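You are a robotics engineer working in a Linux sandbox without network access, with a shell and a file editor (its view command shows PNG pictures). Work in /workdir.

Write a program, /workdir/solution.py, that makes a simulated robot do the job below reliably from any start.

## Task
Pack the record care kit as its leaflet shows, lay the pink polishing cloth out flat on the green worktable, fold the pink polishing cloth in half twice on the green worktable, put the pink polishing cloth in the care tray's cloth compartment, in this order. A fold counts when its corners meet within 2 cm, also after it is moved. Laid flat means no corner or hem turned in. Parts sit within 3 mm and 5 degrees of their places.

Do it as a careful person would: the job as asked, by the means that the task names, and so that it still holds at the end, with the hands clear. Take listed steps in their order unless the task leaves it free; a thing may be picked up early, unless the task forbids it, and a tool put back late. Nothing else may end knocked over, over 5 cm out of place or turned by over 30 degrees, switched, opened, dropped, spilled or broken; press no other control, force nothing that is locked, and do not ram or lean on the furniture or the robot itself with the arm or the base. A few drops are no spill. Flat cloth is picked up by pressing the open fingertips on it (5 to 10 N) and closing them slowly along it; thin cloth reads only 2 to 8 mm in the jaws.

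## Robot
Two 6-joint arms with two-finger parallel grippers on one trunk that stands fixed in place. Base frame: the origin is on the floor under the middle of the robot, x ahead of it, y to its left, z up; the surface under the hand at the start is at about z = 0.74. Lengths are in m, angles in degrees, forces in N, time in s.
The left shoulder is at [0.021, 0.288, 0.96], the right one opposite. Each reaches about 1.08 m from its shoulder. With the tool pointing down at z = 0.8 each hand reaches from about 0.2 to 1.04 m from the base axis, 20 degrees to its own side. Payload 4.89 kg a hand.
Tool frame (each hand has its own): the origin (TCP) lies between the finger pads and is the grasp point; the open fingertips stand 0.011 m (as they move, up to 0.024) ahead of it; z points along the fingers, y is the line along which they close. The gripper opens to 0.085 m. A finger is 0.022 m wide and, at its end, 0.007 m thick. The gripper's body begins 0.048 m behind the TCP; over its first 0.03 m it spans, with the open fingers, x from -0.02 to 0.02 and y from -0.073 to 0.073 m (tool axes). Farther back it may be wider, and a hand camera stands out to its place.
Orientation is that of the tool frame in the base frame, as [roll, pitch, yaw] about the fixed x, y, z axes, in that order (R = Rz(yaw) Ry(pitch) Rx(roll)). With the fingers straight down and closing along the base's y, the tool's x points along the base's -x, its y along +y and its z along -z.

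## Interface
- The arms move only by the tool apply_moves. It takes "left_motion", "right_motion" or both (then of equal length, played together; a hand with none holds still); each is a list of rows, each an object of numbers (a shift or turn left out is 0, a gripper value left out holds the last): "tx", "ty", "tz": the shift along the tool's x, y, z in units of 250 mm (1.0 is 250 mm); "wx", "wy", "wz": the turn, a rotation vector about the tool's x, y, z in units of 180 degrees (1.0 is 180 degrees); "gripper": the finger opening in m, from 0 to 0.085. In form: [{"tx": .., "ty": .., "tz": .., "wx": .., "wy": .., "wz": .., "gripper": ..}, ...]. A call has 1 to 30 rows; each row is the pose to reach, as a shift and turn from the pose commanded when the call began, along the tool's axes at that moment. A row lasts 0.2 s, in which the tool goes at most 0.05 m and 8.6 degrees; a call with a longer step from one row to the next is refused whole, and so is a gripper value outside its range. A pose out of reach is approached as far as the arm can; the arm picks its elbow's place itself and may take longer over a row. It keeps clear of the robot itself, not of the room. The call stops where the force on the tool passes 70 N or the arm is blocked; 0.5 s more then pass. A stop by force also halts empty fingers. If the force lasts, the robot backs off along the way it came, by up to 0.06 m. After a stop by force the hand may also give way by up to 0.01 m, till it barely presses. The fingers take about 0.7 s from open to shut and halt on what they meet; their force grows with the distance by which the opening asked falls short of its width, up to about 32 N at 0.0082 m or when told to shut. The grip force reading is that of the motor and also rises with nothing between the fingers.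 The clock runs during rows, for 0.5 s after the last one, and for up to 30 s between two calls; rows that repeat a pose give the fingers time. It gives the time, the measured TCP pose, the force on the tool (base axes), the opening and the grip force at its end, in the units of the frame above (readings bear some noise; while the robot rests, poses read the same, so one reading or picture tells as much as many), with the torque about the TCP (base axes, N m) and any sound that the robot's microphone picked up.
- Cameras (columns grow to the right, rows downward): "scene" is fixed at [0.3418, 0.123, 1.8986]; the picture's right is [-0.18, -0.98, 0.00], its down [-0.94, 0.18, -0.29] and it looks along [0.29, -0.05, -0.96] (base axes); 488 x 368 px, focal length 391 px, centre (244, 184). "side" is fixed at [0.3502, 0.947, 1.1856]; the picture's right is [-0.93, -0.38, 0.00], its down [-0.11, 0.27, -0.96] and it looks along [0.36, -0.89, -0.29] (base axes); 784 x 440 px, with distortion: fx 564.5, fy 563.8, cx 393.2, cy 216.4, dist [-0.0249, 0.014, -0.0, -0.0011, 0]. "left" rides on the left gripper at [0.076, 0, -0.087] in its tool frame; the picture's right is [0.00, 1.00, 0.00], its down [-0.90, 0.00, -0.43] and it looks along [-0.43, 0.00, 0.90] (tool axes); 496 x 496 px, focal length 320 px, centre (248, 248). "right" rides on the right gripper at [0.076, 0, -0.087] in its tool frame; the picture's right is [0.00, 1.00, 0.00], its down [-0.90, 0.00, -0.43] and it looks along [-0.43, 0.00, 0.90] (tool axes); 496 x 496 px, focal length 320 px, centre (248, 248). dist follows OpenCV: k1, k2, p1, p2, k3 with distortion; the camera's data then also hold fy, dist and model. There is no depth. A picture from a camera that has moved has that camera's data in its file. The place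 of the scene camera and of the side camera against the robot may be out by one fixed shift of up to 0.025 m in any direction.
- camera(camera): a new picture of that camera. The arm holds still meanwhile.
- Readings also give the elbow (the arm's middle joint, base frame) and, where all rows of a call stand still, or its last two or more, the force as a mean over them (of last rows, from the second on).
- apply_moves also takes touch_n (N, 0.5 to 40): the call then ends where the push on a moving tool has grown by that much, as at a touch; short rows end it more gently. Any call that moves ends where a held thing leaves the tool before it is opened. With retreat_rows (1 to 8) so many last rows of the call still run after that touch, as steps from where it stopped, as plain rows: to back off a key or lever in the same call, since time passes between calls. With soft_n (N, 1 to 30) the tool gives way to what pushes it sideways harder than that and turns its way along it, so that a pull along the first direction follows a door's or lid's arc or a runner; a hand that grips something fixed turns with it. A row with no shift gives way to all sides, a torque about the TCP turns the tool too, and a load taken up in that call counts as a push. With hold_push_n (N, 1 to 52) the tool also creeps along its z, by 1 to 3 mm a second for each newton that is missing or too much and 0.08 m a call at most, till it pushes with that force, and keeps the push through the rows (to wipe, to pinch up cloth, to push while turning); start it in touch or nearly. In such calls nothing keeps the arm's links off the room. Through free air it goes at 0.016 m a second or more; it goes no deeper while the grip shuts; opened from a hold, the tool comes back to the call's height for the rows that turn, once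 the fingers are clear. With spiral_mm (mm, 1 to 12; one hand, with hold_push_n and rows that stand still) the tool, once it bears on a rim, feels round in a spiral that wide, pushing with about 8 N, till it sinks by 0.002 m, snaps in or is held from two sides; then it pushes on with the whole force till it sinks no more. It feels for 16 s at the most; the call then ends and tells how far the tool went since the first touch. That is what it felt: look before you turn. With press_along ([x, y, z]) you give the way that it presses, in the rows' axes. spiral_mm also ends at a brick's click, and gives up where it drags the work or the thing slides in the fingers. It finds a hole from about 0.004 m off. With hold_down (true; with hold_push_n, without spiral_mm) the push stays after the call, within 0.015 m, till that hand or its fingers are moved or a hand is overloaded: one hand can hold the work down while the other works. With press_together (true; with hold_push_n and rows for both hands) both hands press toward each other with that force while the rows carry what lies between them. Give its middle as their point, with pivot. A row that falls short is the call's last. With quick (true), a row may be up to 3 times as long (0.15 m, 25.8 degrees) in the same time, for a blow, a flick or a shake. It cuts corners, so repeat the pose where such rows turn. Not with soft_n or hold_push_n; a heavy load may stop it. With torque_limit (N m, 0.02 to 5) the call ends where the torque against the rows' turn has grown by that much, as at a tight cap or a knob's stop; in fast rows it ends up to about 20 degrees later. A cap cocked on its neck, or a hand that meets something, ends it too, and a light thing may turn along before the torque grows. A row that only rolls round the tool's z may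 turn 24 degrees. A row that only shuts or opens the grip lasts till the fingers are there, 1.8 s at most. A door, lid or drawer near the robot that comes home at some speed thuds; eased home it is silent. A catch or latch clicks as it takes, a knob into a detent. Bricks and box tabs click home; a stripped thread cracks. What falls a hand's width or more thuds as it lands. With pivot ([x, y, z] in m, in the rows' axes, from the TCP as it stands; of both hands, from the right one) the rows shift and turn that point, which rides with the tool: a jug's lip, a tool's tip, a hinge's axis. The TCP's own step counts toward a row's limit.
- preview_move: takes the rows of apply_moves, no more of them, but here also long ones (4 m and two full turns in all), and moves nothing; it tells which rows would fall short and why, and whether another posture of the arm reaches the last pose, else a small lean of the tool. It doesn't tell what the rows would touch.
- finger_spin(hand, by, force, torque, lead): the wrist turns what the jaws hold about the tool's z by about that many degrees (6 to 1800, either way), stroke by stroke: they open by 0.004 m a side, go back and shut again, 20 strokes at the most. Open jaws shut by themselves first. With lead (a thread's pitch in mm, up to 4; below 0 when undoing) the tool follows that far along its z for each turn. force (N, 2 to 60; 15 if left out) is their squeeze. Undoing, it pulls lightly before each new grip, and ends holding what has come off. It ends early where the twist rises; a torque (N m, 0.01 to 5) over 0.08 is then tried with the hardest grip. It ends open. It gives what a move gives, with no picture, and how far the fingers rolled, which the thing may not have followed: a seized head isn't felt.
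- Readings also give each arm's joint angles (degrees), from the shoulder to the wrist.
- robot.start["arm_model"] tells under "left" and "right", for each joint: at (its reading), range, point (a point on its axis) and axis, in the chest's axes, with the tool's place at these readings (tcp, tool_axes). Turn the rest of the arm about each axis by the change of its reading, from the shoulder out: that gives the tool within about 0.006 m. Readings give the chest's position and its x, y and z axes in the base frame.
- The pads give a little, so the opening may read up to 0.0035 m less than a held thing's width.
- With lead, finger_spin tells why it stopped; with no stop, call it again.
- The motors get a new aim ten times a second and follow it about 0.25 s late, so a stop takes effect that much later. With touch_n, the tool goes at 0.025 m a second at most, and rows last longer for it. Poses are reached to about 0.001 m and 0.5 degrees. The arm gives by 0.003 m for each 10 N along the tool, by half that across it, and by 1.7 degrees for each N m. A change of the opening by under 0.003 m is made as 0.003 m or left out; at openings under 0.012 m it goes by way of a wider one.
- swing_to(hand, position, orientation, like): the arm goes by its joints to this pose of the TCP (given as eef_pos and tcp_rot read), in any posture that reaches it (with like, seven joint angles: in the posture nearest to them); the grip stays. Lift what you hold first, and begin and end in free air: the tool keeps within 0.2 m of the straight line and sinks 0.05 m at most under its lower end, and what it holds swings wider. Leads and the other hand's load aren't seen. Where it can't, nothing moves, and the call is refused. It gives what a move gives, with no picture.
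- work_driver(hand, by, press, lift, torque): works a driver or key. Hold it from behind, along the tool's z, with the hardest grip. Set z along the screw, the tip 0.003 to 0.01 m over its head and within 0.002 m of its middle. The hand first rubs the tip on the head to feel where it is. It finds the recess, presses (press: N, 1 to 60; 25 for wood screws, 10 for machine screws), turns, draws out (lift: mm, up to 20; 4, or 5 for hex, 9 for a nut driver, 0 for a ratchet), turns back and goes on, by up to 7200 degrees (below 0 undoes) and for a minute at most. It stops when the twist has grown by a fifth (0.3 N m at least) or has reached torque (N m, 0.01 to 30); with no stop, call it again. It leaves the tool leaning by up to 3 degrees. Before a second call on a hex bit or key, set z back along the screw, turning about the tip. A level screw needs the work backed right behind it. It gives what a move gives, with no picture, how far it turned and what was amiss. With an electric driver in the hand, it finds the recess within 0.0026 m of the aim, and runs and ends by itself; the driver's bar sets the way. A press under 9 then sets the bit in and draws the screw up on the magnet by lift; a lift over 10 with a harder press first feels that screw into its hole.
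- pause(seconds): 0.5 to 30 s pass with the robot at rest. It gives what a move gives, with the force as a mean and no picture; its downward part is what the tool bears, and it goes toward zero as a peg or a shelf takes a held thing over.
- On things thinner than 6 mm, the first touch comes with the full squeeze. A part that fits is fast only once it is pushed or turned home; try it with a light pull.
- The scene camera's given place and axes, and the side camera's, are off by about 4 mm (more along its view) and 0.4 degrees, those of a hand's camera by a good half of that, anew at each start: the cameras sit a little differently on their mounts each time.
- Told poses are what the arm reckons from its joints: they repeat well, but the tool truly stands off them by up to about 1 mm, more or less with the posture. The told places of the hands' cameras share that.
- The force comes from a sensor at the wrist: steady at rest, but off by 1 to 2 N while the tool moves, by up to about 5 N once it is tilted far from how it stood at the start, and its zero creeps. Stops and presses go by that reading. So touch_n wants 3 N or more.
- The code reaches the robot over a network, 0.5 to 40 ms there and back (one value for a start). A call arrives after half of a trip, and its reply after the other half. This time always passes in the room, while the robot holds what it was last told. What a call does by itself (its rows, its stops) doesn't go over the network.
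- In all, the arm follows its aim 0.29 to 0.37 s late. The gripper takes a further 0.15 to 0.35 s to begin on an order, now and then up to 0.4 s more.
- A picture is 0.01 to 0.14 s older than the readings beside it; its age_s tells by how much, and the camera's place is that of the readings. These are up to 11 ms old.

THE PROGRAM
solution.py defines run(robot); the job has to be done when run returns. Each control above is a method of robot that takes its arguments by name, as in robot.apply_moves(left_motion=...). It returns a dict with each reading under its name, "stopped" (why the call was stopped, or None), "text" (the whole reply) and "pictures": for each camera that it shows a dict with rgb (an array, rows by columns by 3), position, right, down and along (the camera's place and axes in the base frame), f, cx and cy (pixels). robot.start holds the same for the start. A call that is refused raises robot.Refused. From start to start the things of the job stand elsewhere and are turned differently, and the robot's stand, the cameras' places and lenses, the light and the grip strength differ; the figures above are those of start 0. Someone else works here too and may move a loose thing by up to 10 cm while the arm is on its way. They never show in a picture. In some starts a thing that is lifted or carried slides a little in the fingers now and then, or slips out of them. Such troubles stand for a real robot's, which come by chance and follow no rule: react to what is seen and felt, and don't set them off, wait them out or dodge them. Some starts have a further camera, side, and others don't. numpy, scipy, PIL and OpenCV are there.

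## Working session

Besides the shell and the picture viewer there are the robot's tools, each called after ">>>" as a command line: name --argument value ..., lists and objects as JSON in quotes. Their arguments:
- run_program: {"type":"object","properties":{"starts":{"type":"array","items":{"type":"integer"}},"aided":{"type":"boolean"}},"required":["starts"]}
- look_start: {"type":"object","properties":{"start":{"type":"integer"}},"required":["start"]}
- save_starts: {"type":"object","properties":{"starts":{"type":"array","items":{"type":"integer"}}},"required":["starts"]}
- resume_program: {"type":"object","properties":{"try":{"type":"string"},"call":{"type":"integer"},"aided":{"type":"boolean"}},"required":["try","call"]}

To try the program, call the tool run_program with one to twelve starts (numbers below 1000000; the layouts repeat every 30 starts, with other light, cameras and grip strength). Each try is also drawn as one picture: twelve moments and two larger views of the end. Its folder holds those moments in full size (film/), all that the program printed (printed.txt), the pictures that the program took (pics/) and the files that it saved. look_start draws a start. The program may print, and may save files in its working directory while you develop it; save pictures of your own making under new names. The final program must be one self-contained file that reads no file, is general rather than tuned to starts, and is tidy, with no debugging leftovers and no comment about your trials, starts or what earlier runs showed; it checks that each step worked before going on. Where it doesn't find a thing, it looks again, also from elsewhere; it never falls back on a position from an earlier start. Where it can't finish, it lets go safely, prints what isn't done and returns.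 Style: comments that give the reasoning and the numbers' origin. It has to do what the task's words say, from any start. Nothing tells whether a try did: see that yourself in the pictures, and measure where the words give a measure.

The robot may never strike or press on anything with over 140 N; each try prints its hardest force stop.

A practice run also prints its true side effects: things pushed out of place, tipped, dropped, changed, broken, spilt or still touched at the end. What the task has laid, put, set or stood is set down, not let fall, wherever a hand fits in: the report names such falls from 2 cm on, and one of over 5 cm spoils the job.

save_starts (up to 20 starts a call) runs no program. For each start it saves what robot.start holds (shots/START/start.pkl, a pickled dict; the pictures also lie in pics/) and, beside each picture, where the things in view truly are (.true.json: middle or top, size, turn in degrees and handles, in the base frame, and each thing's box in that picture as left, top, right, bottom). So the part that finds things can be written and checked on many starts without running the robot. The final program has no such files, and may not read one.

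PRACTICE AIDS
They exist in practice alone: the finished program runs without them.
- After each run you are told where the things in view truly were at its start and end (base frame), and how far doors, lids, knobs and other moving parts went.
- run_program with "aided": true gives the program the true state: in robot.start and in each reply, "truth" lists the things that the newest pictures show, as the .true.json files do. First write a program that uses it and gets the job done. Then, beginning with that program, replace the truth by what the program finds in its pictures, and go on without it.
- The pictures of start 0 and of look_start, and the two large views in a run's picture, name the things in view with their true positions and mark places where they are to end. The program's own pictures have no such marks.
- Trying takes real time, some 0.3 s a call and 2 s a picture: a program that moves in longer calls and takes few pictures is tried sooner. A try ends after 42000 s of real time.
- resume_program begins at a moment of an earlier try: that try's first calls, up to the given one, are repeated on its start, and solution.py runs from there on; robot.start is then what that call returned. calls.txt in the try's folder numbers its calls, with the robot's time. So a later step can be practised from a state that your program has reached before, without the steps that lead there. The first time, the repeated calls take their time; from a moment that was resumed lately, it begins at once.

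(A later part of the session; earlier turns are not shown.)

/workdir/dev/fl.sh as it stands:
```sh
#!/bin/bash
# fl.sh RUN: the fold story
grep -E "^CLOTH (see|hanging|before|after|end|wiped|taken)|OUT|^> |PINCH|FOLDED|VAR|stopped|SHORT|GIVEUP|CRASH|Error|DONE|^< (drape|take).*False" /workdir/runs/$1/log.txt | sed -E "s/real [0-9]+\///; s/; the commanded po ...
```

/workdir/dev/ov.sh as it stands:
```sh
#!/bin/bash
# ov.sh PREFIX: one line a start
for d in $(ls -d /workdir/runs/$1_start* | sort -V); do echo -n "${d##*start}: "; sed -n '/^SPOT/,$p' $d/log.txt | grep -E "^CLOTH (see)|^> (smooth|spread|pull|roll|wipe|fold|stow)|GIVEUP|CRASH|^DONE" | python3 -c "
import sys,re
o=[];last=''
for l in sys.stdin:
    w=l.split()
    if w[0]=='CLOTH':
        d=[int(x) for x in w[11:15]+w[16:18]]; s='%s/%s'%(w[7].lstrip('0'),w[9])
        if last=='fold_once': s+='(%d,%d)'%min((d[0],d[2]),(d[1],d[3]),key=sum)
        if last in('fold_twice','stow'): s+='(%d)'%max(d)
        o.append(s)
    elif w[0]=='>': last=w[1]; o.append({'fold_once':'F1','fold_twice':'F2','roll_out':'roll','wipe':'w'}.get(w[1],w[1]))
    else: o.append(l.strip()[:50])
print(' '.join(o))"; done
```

>>> run_program --starts '[103,133,163,193,223,253,91,92,114,111,106,97]' --aided true

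```text
start 103: the program ran to its end; ended at 357 s after 197 calls; force stops 0; side effects: none; picture: runs/054_start103/film.png
truly, at the start (base frame, m): record care tray middle [0.627, -0.25, 0.761], turned -90.0 degrees; blue cleaner bottle middle [0.515, 0.022, 0.788], turned 137.0 degrees; orange cleaner bottle middle [0.491, -0.442, 0.776], turned -176.0 degrees; yellow stylus brush middle [0.48, -0.132, 0.774], turned -90.0 degrees; silver record weight middle [0.389, -0.107, 0.768], turned 171.0 degrees; black stylus scale middle [0.408, -0.485, 0.756], turned 180.0 degrees; walnut record brush middle [0.415, -0.29, 0.765], turned -94.0 degrees; green bubble level middle [0.392, -0.18, 0.76], turned 19.0 degrees; brass spindle adapter middle [0.48, -0.36, 0.765], turned -88.0 degrees; red stylus box middle [0.493, -0.195, 0.762], turned -111.0 degrees; purple stylus gel pot middle [0.487, -0.292, 0.762], turned 122.0 degrees; pink polishing cloth middle [0.679, 0.285, 0.757], its own corners [[0.685, 0.404, 0.741], [0.703, 0.303, 0.741], [0.764, 0.221, 0.741], [0.58, 0.271, 0.741]], 33% lying open; green worktable top [0.67, -0.23, 0.74], turned -90.0 degrees; care tray's cloth compartment top [0.627, -0.129, 0.755], turned -90.0 degrees; beige work board middle [0.555, -0.25, 0.744], turned -90.0 degrees
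truly, at the end (base frame, m): record care tray middle [0.627, -0.25, 0.761], turned -90.0 degrees; blue cleaner bottle middle [0.685, -0.304, 0.802], turned 150.0 degrees; orange cleaner bottle middle [0.491, -0.442, 0.776], turned -176.0 degrees; yellow stylus brush middle [0.48, -0.132, 0.774], turned -90.0 degrees; silver record weight middle [0.625, -0.314, 0.774], turned 177.0 degrees; black stylus scale middle [0.408, -0.485, 0.756], turned 180.0 degrees; walnut record brush middle [0.415, -0.29, 0.765], turned -94.0 degrees; green bubble level middle [0.392, -0.18, 0.76], turned 19.0 degrees; brass spindle adapter middle [0.48, -0.36, 0.765], turned -88.0 degrees; red stylus box middle [0.493, -0.195, 0.762], turned -111.0 degrees; purple stylus gel pot middle [0.487, -0.292, 0.762], turned 122.0 degrees; pink polishing cloth middle [0.588, 0.071, 0.754], its own corners [[0.631, 0.19, 0.742], [0.633, 0.061, 0.741], [0.576, 0.084, 0.741], [0.471, 0.032, 0.741]], 40% lying open; green worktable top [0.67, -0.23, 0.74], turned -90.0 degrees; care tray's cloth compartment top [0.627, -0.129, 0.755], turned -90.0 degrees; care kit leaflet middle [1.048, 0.201, 0.975], turned -91.0 degrees; beige work board middle [0.555, -0.25, 0.744], turned -90.0 degrees

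start 133: the program ran to its end; ended at 377 s after 232 calls; force stops 0; side effects: none; picture: runs/054_start133/film.png
truly, at the start (base frame, m): record care tray middle [0.627, -0.25, 0.761], turned -90.0 degrees; blue cleaner bottle middle [0.515, 0.022, 0.788], turned 137.0 degrees; orange cleaner bottle middle [0.491, -0.442, 0.776], turned -176.0 degrees; yellow stylus brush middle [0.48, -0.132, 0.774], turned -90.0 degrees; silver record weight middle [0.389, -0.107, 0.768], turned 171.0 degrees; black stylus scale middle [0.408, -0.485, 0.756], turned 180.0 degrees; walnut record brush middle [0.415, -0.29, 0.765], turned -94.0 degrees; green bubble level middle [0.392, -0.18, 0.76], turned 19.0 degrees; brass spindle adapter middle [0.48, -0.36, 0.765], turned -88.0 degrees; red stylus box middle [0.493, -0.195, 0.762], turned -111.0 degrees; purple stylus gel pot middle [0.487, -0.292, 0.762], turned 122.0 degrees; pink polishing cloth middle [0.679, 0.285, 0.757], its own corners [[0.685, 0.404, 0.741], [0.703, 0.303, 0.741], [0.764, 0.221, 0.741], [0.58, 0.271, 0.741]], 33% lying open; green worktable top [0.67, -0.23, 0.74], turned -90.0 degrees; care tray's cloth compartment top [0.627, -0.129, 0.755], turned -90.0 degrees; beige work board middle [0.555, -0.25, 0.744], turned -90.0 degrees
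truly, at the end (base frame, m): record care tray middle [0.627, -0.25, 0.761], turned -90.0 degrees; blue cleaner bottle middle [0.685, -0.305, 0.802], turned 146.0 degrees; orange cleaner bottle middle [0.491, -0.442, 0.776], turned -176.0 degrees; yellow stylus brush middle [0.48, -0.132, 0.774], turned -90.0 degrees; silver record weight middle [0.625, -0.315, 0.774], turned 169.0 degrees; black stylus scale middle [0.408, -0.485, 0.756], turned 180.0 degrees; walnut record brush middle [0.415, -0.29, 0.765], turned -94.0 degrees; green bubble level middle [0.392, -0.18, 0.76], turned 19.0 degrees; brass spindle adapter middle [0.48, -0.36, 0.765], turned -88.0 degrees; red stylus box middle [0.493, -0.195, 0.762], turned -111.0 degrees; purple stylus gel pot middle [0.487, -0.292, 0.762], turned 122.0 degrees; pink polishing cloth middle [0.562, 0.142, 0.746], its own corners [[0.591, 0.219, 0.743], [0.603, 0.214, 0.746], [0.63, 0.193, 0.742], [0.628, 0.194, 0.741]], 29% lying open; green worktable top [0.67, -0.23, 0.74], turned -90.0 degrees; care tray's cloth compartment top [0.627, -0.129, 0.755], turned -90.0 degrees

start 163: the program ran to its end; ended at 364 s after 221 calls; force stops 0; side effects: none; picture: runs/054_start163/film.png
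truly, at the start (base frame, m): record care tray middle [0.627, -0.25, 0.761], turned -90.0 degrees; blue cleaner bottle middle [0.515, 0.022, 0.788], turned 137.0 degrees; orange cleaner bottle middle [0.491, -0.442, 0.776], turned -176.0 degrees; yellow stylus brush middle [0.48, -0.132, 0.774], turned -90.0 degrees; silver record weight middle [0.389, -0.107, 0.768], turned 171.0 degrees; black stylus scale middle [0.408, -0.485, 0.756], turned 180.0 degrees; walnut record brush middle [0.415, -0.29, 0.765], turned -94.0 degrees; green bubble level middle [0.392, -0.18, 0.76], turned 19.0 degrees; brass spindle adapter middle [0.48, -0.36, 0.765], turned -88.0 degrees; red stylus box middle [0.493, -0.195, 0.762], turned -111.0 degrees; purple stylus gel pot middle [0.487, -0.292, 0.762], turned 122.0 degrees; pink polishing cloth middle [0.679, 0.285, 0.757], its own corners [[0.685, 0.404, 0.741], [0.703, 0.303, 0.741], [0.764, 0.221, 0.741], [0.58, 0.271, 0.741]], 33% lying open; green worktable top [0.67, -0.23, 0.74], turned -90.0 degrees; care tray's cloth compartment top [0.627, -0.129, 0.755], turned -90.0 degrees; beige work board middle [0.555, -0.25, 0.744], turned -90.0 degrees
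truly, at the end (base frame, m): record care tray middle [0.627, -0.25, 0.761], turned -90.0 degrees; blue cleaner bottle middle [0.685, -0.305, 0.802], turned 152.0 degrees; orange cleaner bottle middle [0.491, -0.442, 0.776], turned -176.0 degrees; yellow stylus brush middle [0.48, -0.132, 0.774], turned -90.0 degrees; silver record weight middle [0.626, -0.314, 0.774], turned 177.0 degrees; black stylus scale middle [0.408, -0.485, 0.756], turned 180.0 degrees; walnut record brush middle [0.415, -0.29, 0.765], turned -94.0 degrees; green bubble level middle [0.392, -0.18, 0.76], turned 19.0 degrees; brass spindle adapter middle [0.48, -0.36, 0.765], turned -88.0 degrees; red stylus box middle [0.493, -0.195, 0.762], turned -111.0 degrees; purple stylus gel pot middle [0.487, -0.292, 0.762], turned 122.0 degrees; pink polishing cloth middle [0.557, 0.145, 0.743], its own corners [[0.456, 0.276, 0.762], [0.698, 0.256, 0.741], [0.661, 0.003, 0.744], [0.438, 0.046, 0.754]], 93% lying open; green worktable top [0.67, -0.23, 0.74], turned -90.0 degrees; care tray's cloth compartment top [0.627, -0.129, 0.755], turned -90.0 degrees

start 193: the program ran to its end; ended at 354 s after 211 calls; force stops 0; side effects: none; picture: runs/054_start193/film.png
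truly, at the start (base frame, m): record care tray middle [0.627, -0.25, 0.761], turned -90.0 degrees; blue cleaner bottle middle [0.515, 0.022, 0.788], turned 137.0 degrees; orange cleaner bottle middle [0.491, -0.442, 0.776], turned -176.0 degrees; yellow stylus brush middle [0.48, -0.132, 0.774], turned -90.0 degrees; silver record weight middle [0.389, -0.107, 0.768], turned 171.0 degrees; black stylus scale middle [0.408, -0.485, 0.756], turned 180.0 degrees; walnut record brush middle [0.415, -0.29, 0.765], turned -94.0 degrees; green bubble level middle [0.392, -0.18, 0.76], turned 19.0 degrees; brass spindle adapter middle [0.48, -0.36, 0.765], turned -88.0 degrees; red stylus box middle [0.493, -0.195, 0.762], turned -111.0 degrees; purple stylus gel pot middle [0.487, -0.292, 0.762], turned 122.0 degrees; pink polishing cloth middle [0.679, 0.285, 0.757], its own corners [[0.685, 0.404, 0.741], [0.703, 0.303, 0.741], [0.764, 0.221, 0.741], [0.58, 0.271, 0.741]], 33% lying open; green worktable top [0.67, -0.23, 0.74], turned -90.0 degrees; care tray's cloth compartment top [0.627, -0.129, 0.755], turned -90.0 degrees; beige work board middle [0.555, -0.25, 0.744], turned -90.0 degrees
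truly, at the end (base frame, m): record care tray middle [0.627, -0.25, 0.761], turned -90.0 degrees; blue cleaner bottle middle [0.685, -0.305, 0.802], turned 145.0 degrees; orange cleaner bottle middle [0.491, -0.442, 0.776], turned -176.0 degrees; yellow stylus brush middle [0.48, -0.132, 0.774], turned -90.0 degrees; silver record weight middle [0.625, -0.315, 0.774], turned 165.0 degrees; black stylus scale middle [0.408, -0.485, 0.756], turned 180.0 degrees; walnut record brush middle [0.415, -0.29, 0.765], turned -94.0 degrees; green bubble level middle [0.392, -0.18, 0.76], turned 19.0 degrees; brass spindle adapter middle [0.48, -0.36, 0.765], turned -88.0 degrees; red stylus box middle [0.493, -0.195, 0.762], turned -111.0 degrees; purple stylus gel pot middle [0.487, -0.292, 0.762], turned 122.0 degrees; pink polishing cloth middle [0.472, 0.147, 0.754], its own corners [[0.487, 0.231, 0.741], [0.536, 0.177, 0.741], [0.505, 0.223, 0.743], [0.453, 0.222, 0.753]], 27% lying open; green worktable top [0.67, -0.23, 0.74], turned -90.0 degrees; care tray's cloth compartment top [0.627, -0.129, 0.755], turned -90.0 degrees

start 223: the program ran to its end; ended at 369 s after 204 calls; force stops 0; side effects: none; picture: runs/054_start223/film.png
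truly, at the start (base frame, m): record care tray middle [0.627, -0.25, 0.761], turned -90.0 degrees; blue cleaner bottle middle [0.515, 0.021, 0.788], turned 137.0 degrees; orange cleaner bottle middle [0.491, -0.442, 0.776], turned -176.0 degrees; yellow stylus brush middle [0.48, -0.132, 0.774], turned -90.0 degrees; silver record weight middle [0.389, -0.107, 0.768], turned 170.0 degrees; black stylus scale middle [0.408, -0.485, 0.756], turned 180.0 degrees; walnut record brush middle [0.415, -0.29, 0.765], turned -94.0 degrees; green bubble level middle [0.392, -0.18, 0.76], turned 19.0 degrees; brass spindle adapter middle [0.48, -0.36, 0.765], turned -88.0 degrees; red stylus box middle [0.493, -0.195, 0.762], turned -111.0 degrees; purple stylus gel pot middle [0.487, -0.292, 0.762], turned 122.0 degrees; pink polishing cloth middle [0.679, 0.285, 0.757], its own corners [[0.685, 0.403, 0.741], [0.703, 0.303, 0.741], [0.764, 0.22, 0.741], [0.58, 0.271, 0.741]], 33% lying open; green worktable top [0.67, -0.23, 0.74], turned -90.0 degrees; care tray's cloth compartment top [0.627, -0.129, 0.755], turned -90.0 degrees; beige work board middle [0.555, -0.25, 0.744], turned -90.0 degrees
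truly, at the end (base frame, m): record care tray middle [0.627, -0.25, 0.761], turned -90.0 degrees; blue cleaner bottle middle [0.685, -0.305, 0.802], turned 151.0 degrees; orange cleaner bottle middle [0.491, -0.442, 0.776], turned -176.0 degrees; yellow stylus brush middle [0.48, -0.132, 0.774], turned -90.0 degrees; silver record weight middle [0.625, -0.315, 0.774], turned 171.0 degrees; black stylus scale middle [0.408, -0.485, 0.756], turned 180.0 degrees; walnut record brush middle [0.415, -0.29, 0.765], turned -94.0 degrees; green bubble level middle [0.392, -0.18, 0.76], turned 19.0 degrees; brass spindle adapter middle [0.48, -0.36, 0.765], turned -88.0 degrees; red stylus box middle [0.493, -0.195, 0.762], turned -111.0 degrees; purple stylus gel pot middle [0.487, -0.292, 0.762], turned 122.0 degrees; pink polishing cloth middle [0.61, 0.192, 0.751], its own corners [[0.486, 0.073, 0.744], [0.61, 0.203, 0.741], [0.706, 0.32, 0.741], [0.62, 0.15, 0.741]], 43% lying open; green worktable top [0.67, -0.23, 0.74], turned -90.0 degrees; care tray's cloth compartment top [0.627, -0.129, 0.755], turned -90.0 degrees

start 253: the program ran to its end; ended at 343 s after 200 calls; force stops 0; side effects: none; picture: runs/054_start253/film.png
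truly, at the start (base frame, m): record care tray middle [0.627, -0.25, 0.761], turned -90.0 degrees; blue cleaner bottle middle [0.515, 0.022, 0.788], turned 137.0 degrees; orange cleaner bottle middle [0.491, -0.442, 0.776], turned -176.0 degrees; yellow stylus brush middle [0.48, -0.132, 0.774], turned -90.0 degrees; silver record weight middle [0.389, -0.107, 0.768], turned 171.0 degrees; black stylus scale middle [0.408, -0.485, 0.756], turned 180.0 degrees; walnut record brush middle [0.415, -0.29, 0.765], turned -94.0 degrees; green bubble level middle [0.392, -0.18, 0.76], turned 19.0 degrees; brass spindle adapter middle [0.48, -0.36, 0.765], turned -88.0 degrees; red stylus box middle [0.493, -0.195, 0.762], turned -111.0 degrees; purple stylus gel pot middle [0.487, -0.292, 0.762], turned 122.0 degrees; pink polishing cloth middle [0.679, 0.285, 0.757], its own corners [[0.685, 0.404, 0.741], [0.703, 0.303, 0.741], [0.764, 0.221, 0.741], [0.58, 0.271, 0.741]], 33% lying open; green worktable top [0.67, -0.23, 0.74], turned -90.0 degrees; care tray's cloth compartment top [0.627, -0.129, 0.755], turned -90.0 degrees; beige work board middle [0.555, -0.25, 0.744], turned -90.0 degrees; yellow kids t-shirt middle [0.783, -0.785, 0.772], its own corners (two of the hem, then the upper outer ends) [[0.704, -0.79, 0.741], [0.776, -0.781, 0.741], [0.833, -0.884, 0.741], [0.729, -0.709, 0.741]], the middle of its top edge [0.867, -0.808, 0.745], 20% lying open
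truly, at the end (base frame, m): record care tray middle [0.627, -0.25, 0.761], turned -90.0 degrees; blue cleaner bottle middle [0.685, -0.305, 0.802], turned 147.0 degrees; orange cleaner bottle middle [0.491, -0.442, 0.776], turned -176.0 degrees; yellow stylus brush middle [0.48, -0.132, 0.774], turned -90.0 degrees; silver record weight middle [0.625, -0.315, 0.774], turned 172.0 degrees; black stylus scale middle [0.408, -0.485, 0.756], turned 180.0 degrees; walnut record brush middle [0.415, -0.29, 0.765], turned -94.0 degrees; green bubble level middle [0.392, -0.18, 0.76], turned 19.0 degrees; brass spindle adapter middle [0.48, -0.36, 0.765], turned -88.0 degrees; red stylus box middle [0.493, -0.195, 0.762], turned -111.0 degrees; purple stylus gel pot middle [0.487, -0.292, 0.762], turned 122.0 degrees; pink polishing cloth middle [0.616, 0.086, 0.753], its own corners [[0.648, 0.178, 0.754], [0.652, 0.15, 0.741], [0.658, 0.176, 0.752], [0.475, 0.065, 0.75]], 31% lying open; green worktable top [0.67, -0.23, 0.74], turned -90.0 degrees; care tray's cloth compartment top [0.627, -0.129, 0.755], turned -90.0 degrees; beige work board middle [0.555, -0.25, 0.744], turned -90.0 degrees; care kit leaflet middle [1.048, 0.201, 0.975], turned -91.0 degrees

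start 91: the program ran to its end; ended at 369 s after 205 calls; force stops 0; side effects: none; picture: runs/054_start91/film.png
truly, at the start (base frame, m): record care tray middle [0.677, -0.2, 0.761], turned -90.0 degrees; blue cleaner bottle middle [0.556, 0.121, 0.788], turned 67.0 degrees; orange cleaner bottle middle [0.53, -0.385, 0.776], turned -93.0 degrees; yellow stylus brush middle [0.53, -0.082, 0.774], turned -90.0 degrees; silver record weight middle [0.446, -0.027, 0.768], turned 152.0 degrees; black stylus scale middle [0.465, -0.365, 0.76], turned -84.0 degrees; walnut record brush middle [0.461, -0.23, 0.765], turned -104.0 degrees; green bubble level middle [0.478, -0.118, 0.76], turned -64.0 degrees; brass spindle adapter middle [0.53, -0.31, 0.765], turned -88.0 degrees; red stylus box middle [0.53, -0.148, 0.762], turned -85.0 degrees; purple stylus gel pot middle [0.533, -0.232, 0.762], turned -95.0 degrees; pink polishing cloth middle [0.75, 0.341, 0.758], its own corners [[0.761, 0.466, 0.76], [0.75, 0.364, 0.741], [0.83, 0.269, 0.741], [0.659, 0.336, 0.741]], 32% lying open; green worktable top [0.72, -0.18, 0.74], turned -90.0 degrees; care tray's cloth compartment top [0.677, -0.079, 0.755], turned -90.0 degrees; beige work board middle [0.605, -0.2, 0.744], turned -90.0 degrees; yellow kids t-shirt middle [0.833, -0.735, 0.772], its own corners (two of the hem, then the upper outer ends) [[0.754, -0.74, 0.741], [0.826, -0.731, 0.741], [0.883, -0.834, 0.741], [0.779, -0.659, 0.741]], the middle of its top edge [0.917, -0.758, 0.745], 20% lying open
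truly, at the end (base frame, m): record care tray middle [0.677, -0.2, 0.761], turned -90.0 degrees; blue cleaner bottle middle [0.735, -0.254, 0.802], turned 80.0 degrees; orange cleaner bottle middle [0.53, -0.385, 0.776], turned -93.0 degrees; yellow stylus brush middle [0.53, -0.082, 0.774], turned -90.0 degrees; silver record weight middle [0.676, -0.264, 0.774], turned 158.0 degrees; black stylus scale middle [0.465, -0.365, 0.76], turned -84.0 degrees; walnut record brush middle [0.461, -0.23, 0.765], turned -104.0 degrees; green bubble level middle [0.478, -0.118, 0.76], turned -64.0 degrees; brass spindle adapter middle [0.53, -0.31, 0.765], turned -88.0 degrees; red stylus box middle [0.53, -0.148, 0.762], turned -85.0 degrees; purple stylus gel pot middle [0.533, -0.232, 0.762], turned -95.0 degrees; pink polishing cloth middle [0.494, 0.234, 0.749], its own corners [[0.441, 0.318, 0.774], [0.447, 0.32, 0.759], [0.444, 0.325, 0.753], [0.452, 0.086, 0.745]], 34% lying open; green worktable top [0.72, -0.18, 0.74], turned -90.0 degrees; care tray's cloth compartment top [0.677, -0.079, 0.755], turned -90.0 degrees

start 92: the program ran to its end; ended at 367 s after 210 calls; force stops 0; side effects: none; picture: runs/054_start92/film.png
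truly, at the start (base frame, m): record care tray middle [0.727, -0.15, 0.761], turned -90.0 degrees; blue cleaner bottle middle [0.641, 0.119, 0.788], turned 103.0 degrees; orange cleaner bottle middle [0.569, -0.325, 0.776], turned 74.0 degrees; yellow stylus brush middle [0.58, -0.032, 0.774], turned -90.0 degrees; silver record weight middle [0.499, 0.165, 0.759], turned -108.0 degrees; black stylus scale middle [0.515, -0.315, 0.76], turned -84.0 degrees; walnut record brush middle [0.515, -0.19, 0.765], turned -94.0 degrees; green bubble level middle [0.49, -0.017, 0.76], turned -22.0 degrees; brass spindle adapter middle [0.58, -0.26, 0.765], turned -88.0 degrees; red stylus box middle [0.597, -0.105, 0.762], turned -64.0 degrees; purple stylus gel pot middle [0.589, -0.175, 0.762], turned -104.0 degrees; pink polishing cloth middle [0.798, 0.383, 0.759], its own corners [[0.817, 0.486, 0.741], [0.821, 0.393, 0.741], [0.855, 0.279, 0.741], [0.72, 0.408, 0.741]], 30% lying open; green worktable top [0.77, -0.13, 0.74], turned -90.0 degrees; care tray's cloth compartment top [0.727, -0.029, 0.755], turned -90.0 degrees; beige work board middle [0.655, -0.15, 0.744], turned -90.0 degrees
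truly, at the end (base frame, m): record care tray middle [0.727, -0.15, 0.761], turned -90.0 degrees; blue cleaner bottle middle [0.785, -0.204, 0.802], turned 118.0 degrees; orange cleaner bottle middle [0.569, -0.325, 0.776], turned 74.0 degrees; yellow stylus brush middle [0.58, -0.032, 0.774], turned -90.0 degrees; silver record weight middle [0.724, -0.214, 0.774], turned -113.0 degrees; black stylus scale middle [0.515, -0.315, 0.76], turned -84.0 degrees; walnut record brush middle [0.515, -0.19, 0.765], turned -94.0 degrees; green bubble level middle [0.49, -0.017, 0.76], turned -22.0 degrees; brass spindle adapter middle [0.58, -0.26, 0.765], turned -88.0 degrees; red stylus box middle [0.597, -0.105, 0.762], turned -64.0 degrees; purple stylus gel pot middle [0.589, -0.175, 0.762], turned -104.0 degrees; pink polishing cloth middle [0.562, 0.203, 0.755], its own corners [[0.546, 0.193, 0.743], [0.523, 0.266, 0.741], [0.548, 0.218, 0.741], [0.59, 0.209, 0.756]], 27% lying open; green worktable top [0.77, -0.13, 0.74], turned -90.0 degrees; care tray's cloth compartment top [0.727, -0.029, 0.755], turned -90.0 degrees

start 114: the program ran to its end; ended at 359 s after 208 calls; force stops 0; side effects: none; picture: runs/054_start114/film.png
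truly, at the start (base frame, m): record care tray middle [0.627, -0.25, 0.761], turned -90.0 degrees; blue cleaner bottle middle [0.546, 0.056, 0.788], turned 120.0 degrees; orange cleaner bottle middle [0.501, -0.409, 0.776], turned -39.0 degrees; yellow stylus brush middle [0.48, -0.132, 0.774], turned -90.0 degrees; silver record weight middle [0.394, -0.043, 0.768], turned 144.0 degrees; black stylus scale middle [0.445, -0.481, 0.758], turned -64.0 degrees; walnut record brush middle [0.415, -0.29, 0.765], turned -94.0 degrees; green bubble level middle [0.369, -0.156, 0.756], turned 53.0 degrees; brass spindle adapter middle [0.48, -0.36, 0.765], turned -88.0 degrees; red stylus box middle [0.49, -0.181, 0.762], turned -42.0 degrees; purple stylus gel pot middle [0.483, -0.282, 0.762], turned -95.0 degrees; pink polishing cloth middle [0.692, 0.345, 0.759], its own corners [[0.659, 0.446, 0.741], [0.69, 0.363, 0.741], [0.786, 0.303, 0.741], [0.634, 0.316, 0.741]], 28% lying open; green worktable top [0.67, -0.23, 0.74], turned -90.0 degrees; care tray's cloth compartment top [0.627, -0.129, 0.755], turned -90.0 degrees; beige work board middle [0.555, -0.25, 0.744], turned -90.0 degrees
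truly, at the end (base frame, m): record care tray middle [0.627, -0.25, 0.761], turned -90.0 degrees; blue cleaner bottle middle [0.685, -0.305, 0.802], turned 138.0 degrees; orange cleaner bottle middle [0.501, -0.409, 0.776], turned -39.0 degrees; yellow stylus brush middle [0.48, -0.132, 0.774], turned -90.0 degrees; silver record weight middle [0.625, -0.314, 0.774], turned 139.0 degrees; black stylus scale middle [0.445, -0.481, 0.758], turned -64.0 degrees; walnut record brush middle [0.415, -0.29, 0.765], turned -94.0 degrees; green bubble level middle [0.369, -0.156, 0.756], turned 53.0 degrees; brass spindle adapter middle [0.48, -0.36, 0.765], turned -88.0 degrees; red stylus box middle [0.49, -0.181, 0.762], turned -42.0 degrees; purple stylus gel pot middle [0.483, -0.282, 0.762], turned -95.0 degrees; pink polishing cloth middle [0.602, 0.159, 0.757], its own corners [[0.604, 0.163, 0.741], [0.48, 0.065, 0.741], [0.576, 0.151, 0.742], [0.712, 0.265, 0.741]], 38% lying open; green worktable top [0.67, -0.23, 0.74], turned -90.0 degrees; care tray's cloth compartment top [0.627, -0.129, 0.755], turned -90.0 degrees; care kit leaflet middle [1.045, 0.22, 0.975], turned -90.0 degrees

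start 111: the program ran to its end; ended at 442 s after 268 calls; force stops 0; side effects: none; picture: runs/054_start111/film.png
truly, at the start (base frame, m): record care tray middle [0.677, -0.15, 0.761], turned -90.0 degrees; blue cleaner bottle middle [0.475, 0.14, 0.758], turned -178.0 degrees; orange cleaner bottle middle [0.53, -0.335, 0.776], turned -93.0 degrees; yellow stylus brush middle [0.523, -0.01, 0.774], turned -2.0 degrees; silver record weight middle [0.601, 0.123, 0.759], turned 86.0 degrees; black stylus scale middle [0.465, -0.315, 0.76], turned -84.0 degrees; walnut record brush middle [0.465, -0.19, 0.765], turned -94.0 degrees; green bubble level middle [0.418, -0.024, 0.756], turned -60.0 degrees; brass spindle adapter middle [0.53, -0.26, 0.765], turned -88.0 degrees; red stylus box middle [0.53, -0.098, 0.762], turned -85.0 degrees; purple stylus gel pot middle [0.539, -0.174, 0.762], turned -9.0 degrees; pink polishing cloth middle [0.772, 0.362, 0.758], its own corners [[0.782, 0.467, 0.741], [0.788, 0.376, 0.741], [0.846, 0.293, 0.741], [0.676, 0.363, 0.741]], 31% lying open; green worktable top [0.72, -0.13, 0.74], turned -90.0 degrees; care tray's cloth compartment top [0.677, -0.029, 0.755], turned -90.0 degrees; beige work board middle [0.605, -0.15, 0.744], turned -90.0 degrees
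truly, at the end (base frame, m): record care tray middle [0.677, -0.15, 0.761], turned -90.0 degrees; blue cleaner bottle middle [0.734, -0.205, 0.802], turned -153.0 degrees; orange cleaner bottle middle [0.53, -0.335, 0.776], turned -93.0 degrees; yellow stylus brush middle [0.523, -0.01, 0.774], turned -2.0 degrees; silver record weight middle [0.675, -0.215, 0.774], turned 82.0 degrees; black stylus scale middle [0.465, -0.315, 0.76], turned -84.0 degrees; walnut record brush middle [0.465, -0.19, 0.765], turned -94.0 degrees; green bubble level middle [0.418, -0.024, 0.756], turned -60.0 degrees; brass spindle adapter middle [0.53, -0.26, 0.765], turned -88.0 degrees; red stylus box middle [0.53, -0.098, 0.762], turned -85.0 degrees; purple stylus gel pot middle [0.539, -0.174, 0.762], turned -9.0 degrees; pink polishing cloth middle [0.566, 0.233, 0.746], its own corners [[0.646, 0.271, 0.741], [0.645, 0.273, 0.742], [0.603, 0.31, 0.742], [0.594, 0.311, 0.742]], 30% lying open; green worktable top [0.72, -0.13, 0.74], turned -90.0 degrees; care tray's cloth compartment top [0.677, -0.029, 0.755], turned -90.0 degrees

start 106: the program ran to its end; ended at 498 s after 296 calls; force stops 0; side effects: none; picture: runs/054_start106/film.png
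truly, at the start (base frame, m): record care tray middle [0.727, -0.2, 0.761], turned -90.0 degrees; blue cleaner bottle middle [0.475, 0.09, 0.758], turned 4.0 degrees; orange cleaner bottle middle [0.58, -0.385, 0.776], turned -93.0 degrees; yellow stylus brush middle [0.58, -0.082, 0.774], turned -90.0 degrees; silver record weight middle [0.653, 0.105, 0.759], turned -23.0 degrees; black stylus scale middle [0.512, -0.399, 0.76], turned -34.0 degrees; walnut record brush middle [0.515, -0.24, 0.765], turned -94.0 degrees; green bubble level middle [0.536, -0.089, 0.76], turned 7.0 degrees; brass spindle adapter middle [0.58, -0.31, 0.765], turned -88.0 degrees; red stylus box middle [0.574, -0.174, 0.762], turned 171.0 degrees; purple stylus gel pot middle [0.583, -0.232, 0.762], turned -95.0 degrees; pink polishing cloth middle [0.897, 0.384, 0.759], its own corners [[0.852, 0.467, 0.741], [0.892, 0.393, 0.741], [0.991, 0.353, 0.742], [0.855, 0.368, 0.741]], 28% lying open; green worktable top [0.77, -0.18, 0.74], turned -90.0 degrees; care tray's cloth compartment top [0.727, -0.079, 0.755], turned -90.0 degrees; beige work board middle [0.655, -0.2, 0.744], turned -90.0 degrees
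truly, at the end (base frame, m): record care tray middle [0.727, -0.2, 0.761], turned -90.0 degrees; blue cleaner bottle middle [0.786, -0.254, 0.802], turned 99.0 degrees; orange cleaner bottle middle [0.58, -0.385, 0.776], turned -93.0 degrees; yellow stylus brush middle [0.58, -0.082, 0.774], turned -90.0 degrees; silver record weight middle [0.725, -0.265, 0.774], turned -27.0 degrees; black stylus scale middle [0.512, -0.399, 0.76], turned -34.0 degrees; walnut record brush middle [0.515, -0.24, 0.765], turned -94.0 degrees; green bubble level middle [0.536, -0.089, 0.76], turned 7.0 degrees; brass spindle adapter middle [0.58, -0.31, 0.765], turned -88.0 degrees; red stylus box middle [0.574, -0.174, 0.762], turned 171.0 degrees; purple stylus gel pot middle [0.583, -0.232, 0.762], turned -95.0 degrees; pink polishing cloth middle [0.674, 0.195, 0.742], its own corners [[0.551, 0.329, 0.741], [0.801, 0.315, 0.741], [0.796, 0.067, 0.756], [0.553, 0.076, 0.741]], 98% lying open; green worktable top [0.77, -0.18, 0.74], turned -90.0 degrees; care tray's cloth compartment top [0.727, -0.079, 0.755], turned -90.0 degrees

start 97: the program ran to its end; ended at 353 s after 203 calls; force stops 0; side effects: none; picture: runs/054_start97/film.png
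truly, at the start (base frame, m): record care tray middle [0.677, -0.1, 0.761], turned -90.0 degrees; blue cleaner bottle middle [0.518, 0.159, 0.788], turned -105.0 degrees; orange cleaner bottle middle [0.525, -0.298, 0.776], turned -48.0 degrees; yellow stylus brush middle [0.53, 0.018, 0.774], turned -90.0 degrees; silver record weight middle [0.432, 0.099, 0.768], turned -173.0 degrees; black stylus scale middle [0.465, -0.265, 0.76], turned -84.0 degrees; walnut record brush middle [0.465, -0.14, 0.765], turned -94.0 degrees; green bubble level middle [0.421, -0.02, 0.757], turned 103.0 degrees; brass spindle adapter middle [0.538, -0.235, 0.765], turned -179.0 degrees; red stylus box middle [0.53, -0.048, 0.762], turned -85.0 degrees; purple stylus gel pot middle [0.528, -0.117, 0.762], turned 1.0 degrees; pink polishing cloth middle [0.834, 0.44, 0.758], its own corners [[0.802, 0.539, 0.741], [0.857, 0.484, 0.741], [0.927, 0.426, 0.741], [0.761, 0.377, 0.741]], 28% lying open; green worktable top [0.72, -0.08, 0.74], turned -90.0 degrees; care tray's cloth compartment top [0.677, 0.021, 0.755], turned -90.0 degrees; beige work board middle [0.605, -0.1, 0.744], turned -90.0 degrees; care kit leaflet middle [1.098, 0.332, 0.975], turned -87.0 degrees
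truly, at the end (base frame, m): record care tray middle [0.677, -0.1, 0.761], turned -90.0 degrees; blue cleaner bottle middle [0.736, -0.155, 0.802], turned -87.0 degrees; orange cleaner bottle middle [0.525, -0.298, 0.776], turned -48.0 degrees; yellow stylus brush middle [0.53, 0.018, 0.774], turned -90.0 degrees; silver record weight middle [0.674, -0.165, 0.774], turned -166.0 degrees; black stylus scale middle [0.465, -0.265, 0.76], turned -84.0 degrees; walnut record brush middle [0.465, -0.14, 0.765], turned -94.0 degrees; green bubble level middle [0.421, -0.02, 0.757], turned 103.0 degrees; brass spindle adapter middle [0.538, -0.235, 0.765], turned -179.0 degrees; red stylus box middle [0.53, -0.048, 0.762], turned -85.0 degrees; purple stylus gel pot middle [0.528, -0.117, 0.762], turned 1.0 degrees; pink polishing cloth middle [0.681, 0.264, 0.749], its own corners [[0.681, 0.155, 0.742], [0.549, 0.35, 0.741], [0.738, 0.41, 0.741], [0.775, 0.214, 0.741]], 61% lying open; green worktable top [0.72, -0.08, 0.74], turned -90.0 degrees; care tray's cloth compartment top [0.677, 0.021, 0.755], turned -90.0 degrees
```

```bash
cd /workdir; dev/ov.sh 054; for s in 103 133 163 193 223 253 91 92 114 111 97; do echo "== $s"; dev/fl.sh 054_start$s | grep -E "VAR|PINCH|taken|before|CLOTH|^see|^> (fold|stow|lay)|^hanging|stopped" | sed -n '/VAR/p;/fold_once/,/lay_flat/p' | grep -v "^> " | sed 's/ open.* d / d /' | tail -n +1 | awk 'NR==1||NR>=4' | head -6| cut -c1-130; done
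```

```text
91: .32/56 pull .83/22 spread .97/17 smooth .99/7 F1 .52/14(4,2) F2 .3/29(57) .3/29(57) pull .26/33 spread .23/44 pull .28/34 spread .34/34 GIVEUP dev time
92: .3/61 pull .88/35 smooth .93/27 smooth .96/10 F1 .52/13(13,10) F2 .31/31(109) .31/31(109) pull .48/38 spread .38/41 pull .28/59 spread .27/57 pull .27/55 GIVEUP dev time
97: .28/50 pull .78/35 smooth .84/21 spread .99/12 F1 .52/12(3,2) F2 .27/21(21) stow .31/58(218) .31/58(218) pull pull pull pull pull pull pull .48/33 spread .61/39 GIVEUP dev time
103: .33/59 pull .95/15 smooth .99/7 F1 .52/12(14,6) F2 .31/30(72) .31/30(72) pull .34/41 spread .28/42 pull .28/48 spread .3/52 pull .4/41 GIVEUP dev time
106: .28/61 pull .61/41 spread .95/19 smooth .99/11 spread .97/19 smooth 1.0/11 spread .98/18 smooth 1.0/11 spread .98/18 smooth 1.0/11 spread .97/21 smooth 1.0/11 spread .98/18 smooth 1.0/11 spread .98/17 GIVEUP dev time
111: .31/64 pull .95/15 smooth 1.0/6 F1 .52/12(11,4) F2 .29/27(48) .29/27(48) pull .32/41 spread .33/34 pull .34/34 spread .49/31 spread .93/17 smooth .98/9 F1 .52/10(6,6) F2 .3/22(66) .3/22(66) GIVEUP dev time
114: .28/66 pull .79/24 spread 1.0/9 F1 .52/13(4,5) F2 .31/35(118) .31/35(118) pull .28/33 spread .22/45 pull .31/63 spread .56/31 pull .38/51 GIVEUP dev time
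133: .33/59 pull .96/15 smooth .98/7 F1 .52/12(14,7) F2 .31/28(68) .31/28(68) pull .4/35 spread .88/27 smooth .92/18 spread .95/19 smooth .98/16 F1 .52/10(8,2) F2 .29/28(47) .29/28(47) GIVEUP dev time
163: .33/59 pull .94/17 smooth .99/7 F1 .52/11(13,6) F2 .29/28(53) .29/28(53) pull .29/35 spread .28/43 pull .29/43 spread .34/35 pull .56/29 spread .93/22 GIVEUP dev time
193: .33/59 pull .81/26 spread .96/16 smooth .99/10 F1 .51/12(5,4) F2 .3/32(59) .3/32(59) pull .26/37 spread .22/41 pull .28/34 spread .27/40 GIVEUP dev time
223: .33/59 pull .96/11 F1 .52/13(13,5) F2 .3/30(68) .3/30(68) pull .32/44 spread .37/30 pull .36/39 spread .36/36 pull .44/28 spread .43/36 GIVEUP dev time
253: .33/59 pull .96/13 smooth .99/7 F1 .52/13(13,7) F2 .29/30(53) .29/30(53) pull .25/41 spread .24/45 pull .26/44 spread .25/42 pull .31/36 GIVEUP dev time
== 103
VAR 0.007 False
see 692,240,4 680,233,2 438,171,1 443,175,2 d 14 250 6 257 x 263 244
taken 669,236,3 673,227,1 449,157,1 464,172,1 d 10 235 21 215 x 234 216
  PINCH l 567,199 g46 lean9 -> 2.7; r 597,92 g46 lean5 -> 3.5;
hanging 740,251,27 718,178,1 701,178,1 714,240,22 d 81 17 67 29 x 87 66
see 603,213,3 652,162,3 653,167,1 599,211,1 d 71 5 70 5 x 68 72
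== 133
VAR 0.007 True
see 692,244,4 680,238,2 437,176,1 443,180,2 d 14 251 7 257 x 264 244
taken 668,239,3 672,230,1 453,168,1 469,182,1 d 10 228 21 207 x 226 209
  PINCH l 569,207 g46 lean9 -> 2.7; r 595,98 g46 lean5 -> 3.3;
hanging 738,253,26 735,184,1 719,189,1 717,246,23 d 73 17 61 22 x 71 68
see 603,218,2 650,170,1 646,179,1 599,215,2 d 67 10 59 5 x 58 68
== 163
VAR 0.011 True
see 691,244,4 680,237,2 437,176,1 442,180,2 d 13 251 6 257 x 263 245
taken 668,239,4 673,230,2 455,170,1 468,182,2 d 10 226 18 208 x 224 211
  PINCH l 568,205 g46 lean9 -> 2.8; r 595,97 g46 lean5 -> 3.2;
hanging 742,257,29 741,214,3 716,212,1 717,244,24 d 50 25 39 29 x 59 44
see 604,218,1 637,184,7 636,191,1 597,218,1 d 48 9 47 7 x 42 53
== 193
VAR 0.007 False
see 691,239,3 688,235,1 441,172,1 442,175,3 d 5 255 4 257 x 259 253
taken 670,236,3 669,234,2 461,177,2 465,180,3 d 2 216 5 213 x 217 211
  PINCH l 569,201 g46 lean9 -> 2.9; r 596,93 g46 lean5 -> 3.2;
hanging 733,245,25 736,204,1 724,206,1 713,237,22 d 48 12 39 22 x 47 45
see 602,215,1 640,178,1 635,188,1 594,215,1 d 53 11 49 8 x 43 59
== 223
VAR 0.007 False
see 690,240,4 679,233,2 438,171,1 442,174,2 d 13 249 5 257 x 261 244
taken 668,235,4 665,229,2 454,173,1 462,178,2 d 7 218 9 214 x 223 209
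  PINCH l 565,200 g46 lean9 -> 2.3; r 594,94 g46 lean5 -> 3.3;
hanging 746,250,26 720,184,1 694,193,1 718,241,24 d 75 28 58 29 x 81 61
see 601,213,1 645,169,1 640,183,1 594,214,1 d 62 15 55 7 x 49 68
== 253
VAR 0.007 True
see 690,245,4 679,238,2 435,175,1 441,178,2 d 13 252 7 258 x 264 245
taken 667,240,3 671,232,1 453,170,1 467,183,1 d 9 227 19 208 x 225 210
  PINCH l 567,207 g46 lean9 -> 2.8; r 594,99 g46 lean5 -> 3.2;
hanging 742,254,27 741,215,4 718,213,1 714,242,22 d 45 23 36 31 x 54 42
see 604,218,1 636,184,7 635,192,1 596,218,1 d 47 10 47 8 x 40 53
== 91
VAR 0.011 False
see 690,298,3 688,295,1 439,232,2 440,233,4 d 4 257 2 258 x 260 256
taken 669,294,3 668,293,1 458,239,2 463,240,4 d 2 217 5 213 x 218 212
  PINCH l 567,260 g46 lean9 -> 2.9; r 594,151 g46 lean5 -> 3.6;
hanging 726,303,27 716,261,1 704,253,1 711,299,23 d 50 14 51 16 x 60 44
see 603,274,1 641,240,2 639,240,1 595,274,1 d 51 2 56 8 x 50 57
== 92
VAR 0.007 False
see 737,350,4 725,345,2 483,281,1 491,284,7 d 13 250 10 255 x 263 242
taken 714,344,4 708,339,2 498,282,1 510,288,6 d 8 218 14 212 x 225 205
  PINCH l 611,308 g46 lean9 -> 2.9; r 639,201 g46 lean5 -> 3.6;
hanging 781,351,19 768,275,1 750,280,1 749,347,28 d 79 19 72 33 x 80 79
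see 646,324,1 698,267,2 698,274,1 610,331,1 d 77 7 105 37 x 72 109
== 114
VAR 0.011 False
see 691,239,3 688,237,1 439,171,1 443,174,2 d 4 258 5 256 x 261 253
taken 669,234,2 671,232,1 458,179,1 466,182,3 d 3 219 9 210 x 218 211
  PINCH l 567,201 g46 lean9 -> 2.4; r 595,94 g46 lean5 -> 3.6;
hanging 728,244,23 728,187,1 692,169,1 704,240,29 d 61 40 77 25 x 86 65
see 600,213,1 659,154,12 629,162,1 562,221,4 d 84 33 89 39 x 59 118
== 111
VAR 0.007 True
see 689,339,1 680,333,1 437,270,1 440,271,3 d 11 251 4 258 x 261 248
taken 667,335,2 659,330,1 460,275,1 465,277,3 d 9 206 6 210 x 216 201
  PINCH l 566,302 g46 lean9 -> 2.7; r 596,193 g46 lean5 -> 3.2;
hanging 743,355,31 756,317,7 721,294,1 709,341,24 d 47 42 54 37 x 71 55
see 602,313,2 631,282,5 637,282,1 599,311,1 d 43 7 48 4 x 47 43
== 97
VAR 0.011 True
see 689,393,2 687,391,1 439,328,2 441,327,3 d 3 256 2 257 x 258 254
taken 665,389,3 665,389,1 464,337,2 468,336,4 d 2 208 5 204 x 208 204
  PINCH l 566,354 g46 lean9 -> 3.3; r 594,246 g46 lean5 -> 3.3;
hanging 734,405,31 741,395,15 725,398,18 718,397,25 d 20 17 10 19 x 17 25
see 603,371,4 616,364,4 606,369,1 596,368,1 d 15 12 10 8 x 5 21
```

```bash
cd /workdir; for s in 91 114 97 193; do echo "== $s"; dev/fl.sh 054_start$s | grep -E "VAR|PINCH|taken|before|CLOTH|^see|^> (fold|stow|lay)|^hanging|stopped|OUT" | grep -m1 -B3 -A4 "fold_once" | cut -c1-130; grep -E "^CLOTH letgo|^> fold" runs/054_start$s/log.txt | grep -m1 -A1 fold_once | tail -1; done; tail -12 solution.py; grep -n "LIP" solution.py
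```

```text
== 91
  OUT sides [250. 255. 239. 254.] span [254. 260.] area 0.965 
see 537,340,1 791,344,1 795,87,1 541,82,1 open 0.99 top 7 d 254 257 254 258 x 361 362
  OUT sides [255. 255. 255. 254.] span [257. 258.] area 0.997 FLAT
> fold_once 
  PINCH l 660,331 g46 lean0 -> 2.9; r 664,98 g46 lean0 -> 2.9;
hanging 667,382,26 664,371,20 415,314,22 415,326,26 open 0.15 top 147 d 13 255 13 258 x 261 253
see 690,298,3 688,295,1 439,232,2 440,233,4 open 0.52 top 14 d 4 257 2 258 x 260 256
  OUT sides [128. 259. 128. 259.] span [133. 259.] area 0.514 
CLOTH letgo 690,298,3 688,295,1 439,232,3 440,233,5 open 0.51 top 18 d 4 257 2 258 x 260 256
== 114
hanging 434,283,77 420,270,293 411,31,286 405,33,67 open 0.14 top 308 d 217 239 219 252 x 328 328
see 510,287,1 758,285,1 760,29,1 510,30,1 open 1.0 top 9 d 248 256 250 257 x 359 356
  OUT sides [248. 256. 249. 252.] span [257. 257.] area 0.981 FLAT
> fold_once 
  PINCH l 629,273 g46 lean0 -> 2.7; r 630,40 g46 lean0 -> 2.7;
hanging 668,328,25 662,327,22 416,257,21 422,260,26 open 0.16 top 145 d 7 256 8 255 x 262 249
see 691,239,3 688,237,1 439,171,1 443,174,2 open 0.52 top 13 d 4 258 5 256 x 261 253
  OUT sides [127. 261. 126. 259.] span [132. 261.] area 0.510 
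CLOTH letgo 691,239,3 688,237,1 440,171,2 444,173,2 open 0.5 top 18 d 4 257 4 256 x 260 252
== 97
hanging 419,437,78 421,425,292 409,187,286 400,186,64 open 0.14 top 304 d 214 238 222 252 x 325 331
see 509,441,1 762,436,1 755,184,2 509,184,1 open 0.99 top 12 d 253 252 246 257 x 356 357
  OUT sides [250. 255. 242. 251.] span [253. 255.] area 0.961 FLAT
> fold_once 
  PINCH l 631,428 g46 lean0 -> 2.9; r 628,197 g46 lean0 -> 2.9;
hanging 666,475,26 664,472,21 417,407,20 420,415,26 open 0.15 top 145 d 6 255 10 253 x 258 251
see 689,393,2 687,391,1 439,328,2 441,327,3 open 0.52 top 12 d 3 256 2 257 x 258 254
  OUT sides [130. 258. 126. 259.] span [132. 261.] area 0.516 
CLOTH letgo 689,392,2 687,391,1 439,328,2 441,327,4 open 0.51 top 18 d 2 256 3 256 x 258 254
== 193
  OUT sides [242. 257. 240. 244.] span [252. 256.] area 0.952 
see 551,300,1 800,275,1 788,28,1 534,44,1 open 0.99 top 10 d 250 247 255 257 x 361 352
  OUT sides [250. 255. 253. 247.] span [257. 261.] area 0.989 FLAT
> fold_once 
  PINCH l 674,279 g46 lean0 -> 2.9; r 660,46 g46 lean0 -> 2.9;
hanging 670,320,27 657,317,22 419,255,23 419,264,26 open 0.16 top 147 d 14 246 9 257 x 259 244
see 691,239,3 688,235,1 441,172,1 442,175,3 open 0.51 top 12 d 5 255 4 257 x 259 253
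  OUT sides [129. 260. 129. 259.] span [135. 261.] area 0.511 
CLOTH letgo 691,239,3 688,235,1 441,172,2 442,174,3 open 0.5 top 18 d 5 255 2 257 x 259 253
ClothHands.see = see2
LIMIT[0] = 2300
_pf = Folder.press_flat
def pf(self, *a): SPY[0].camera('scene'); truth('before'); _pf(self, *a)
Folder.press_flat = pf
def body(r, f):
    global LIP, FIRMLY
    v = variant(4); LIP, FIRMLY = (0.007, 0.011)[v % 2], v >= 2
    log('VAR', LIP, FIRMLY)
    f.survey = lambda: None
    f.finish()
run = guarded(body)
2108:LIP = 0.008                             # the first fold leaves the lower layer that much wider than the upper
2151:        points = {hand: cloth.edge(out) - 0.010 * out + LIP / 2 * left_of(outs["left"]) for hand, out in outs.items()}
2411:    global LIP, FIRMLY
2412:    v = variant(4); LIP, FIRMLY = (0.007, 0.011)[v % 2], v >= 2
2413:    log('VAR', LIP, FIRMLY)
```

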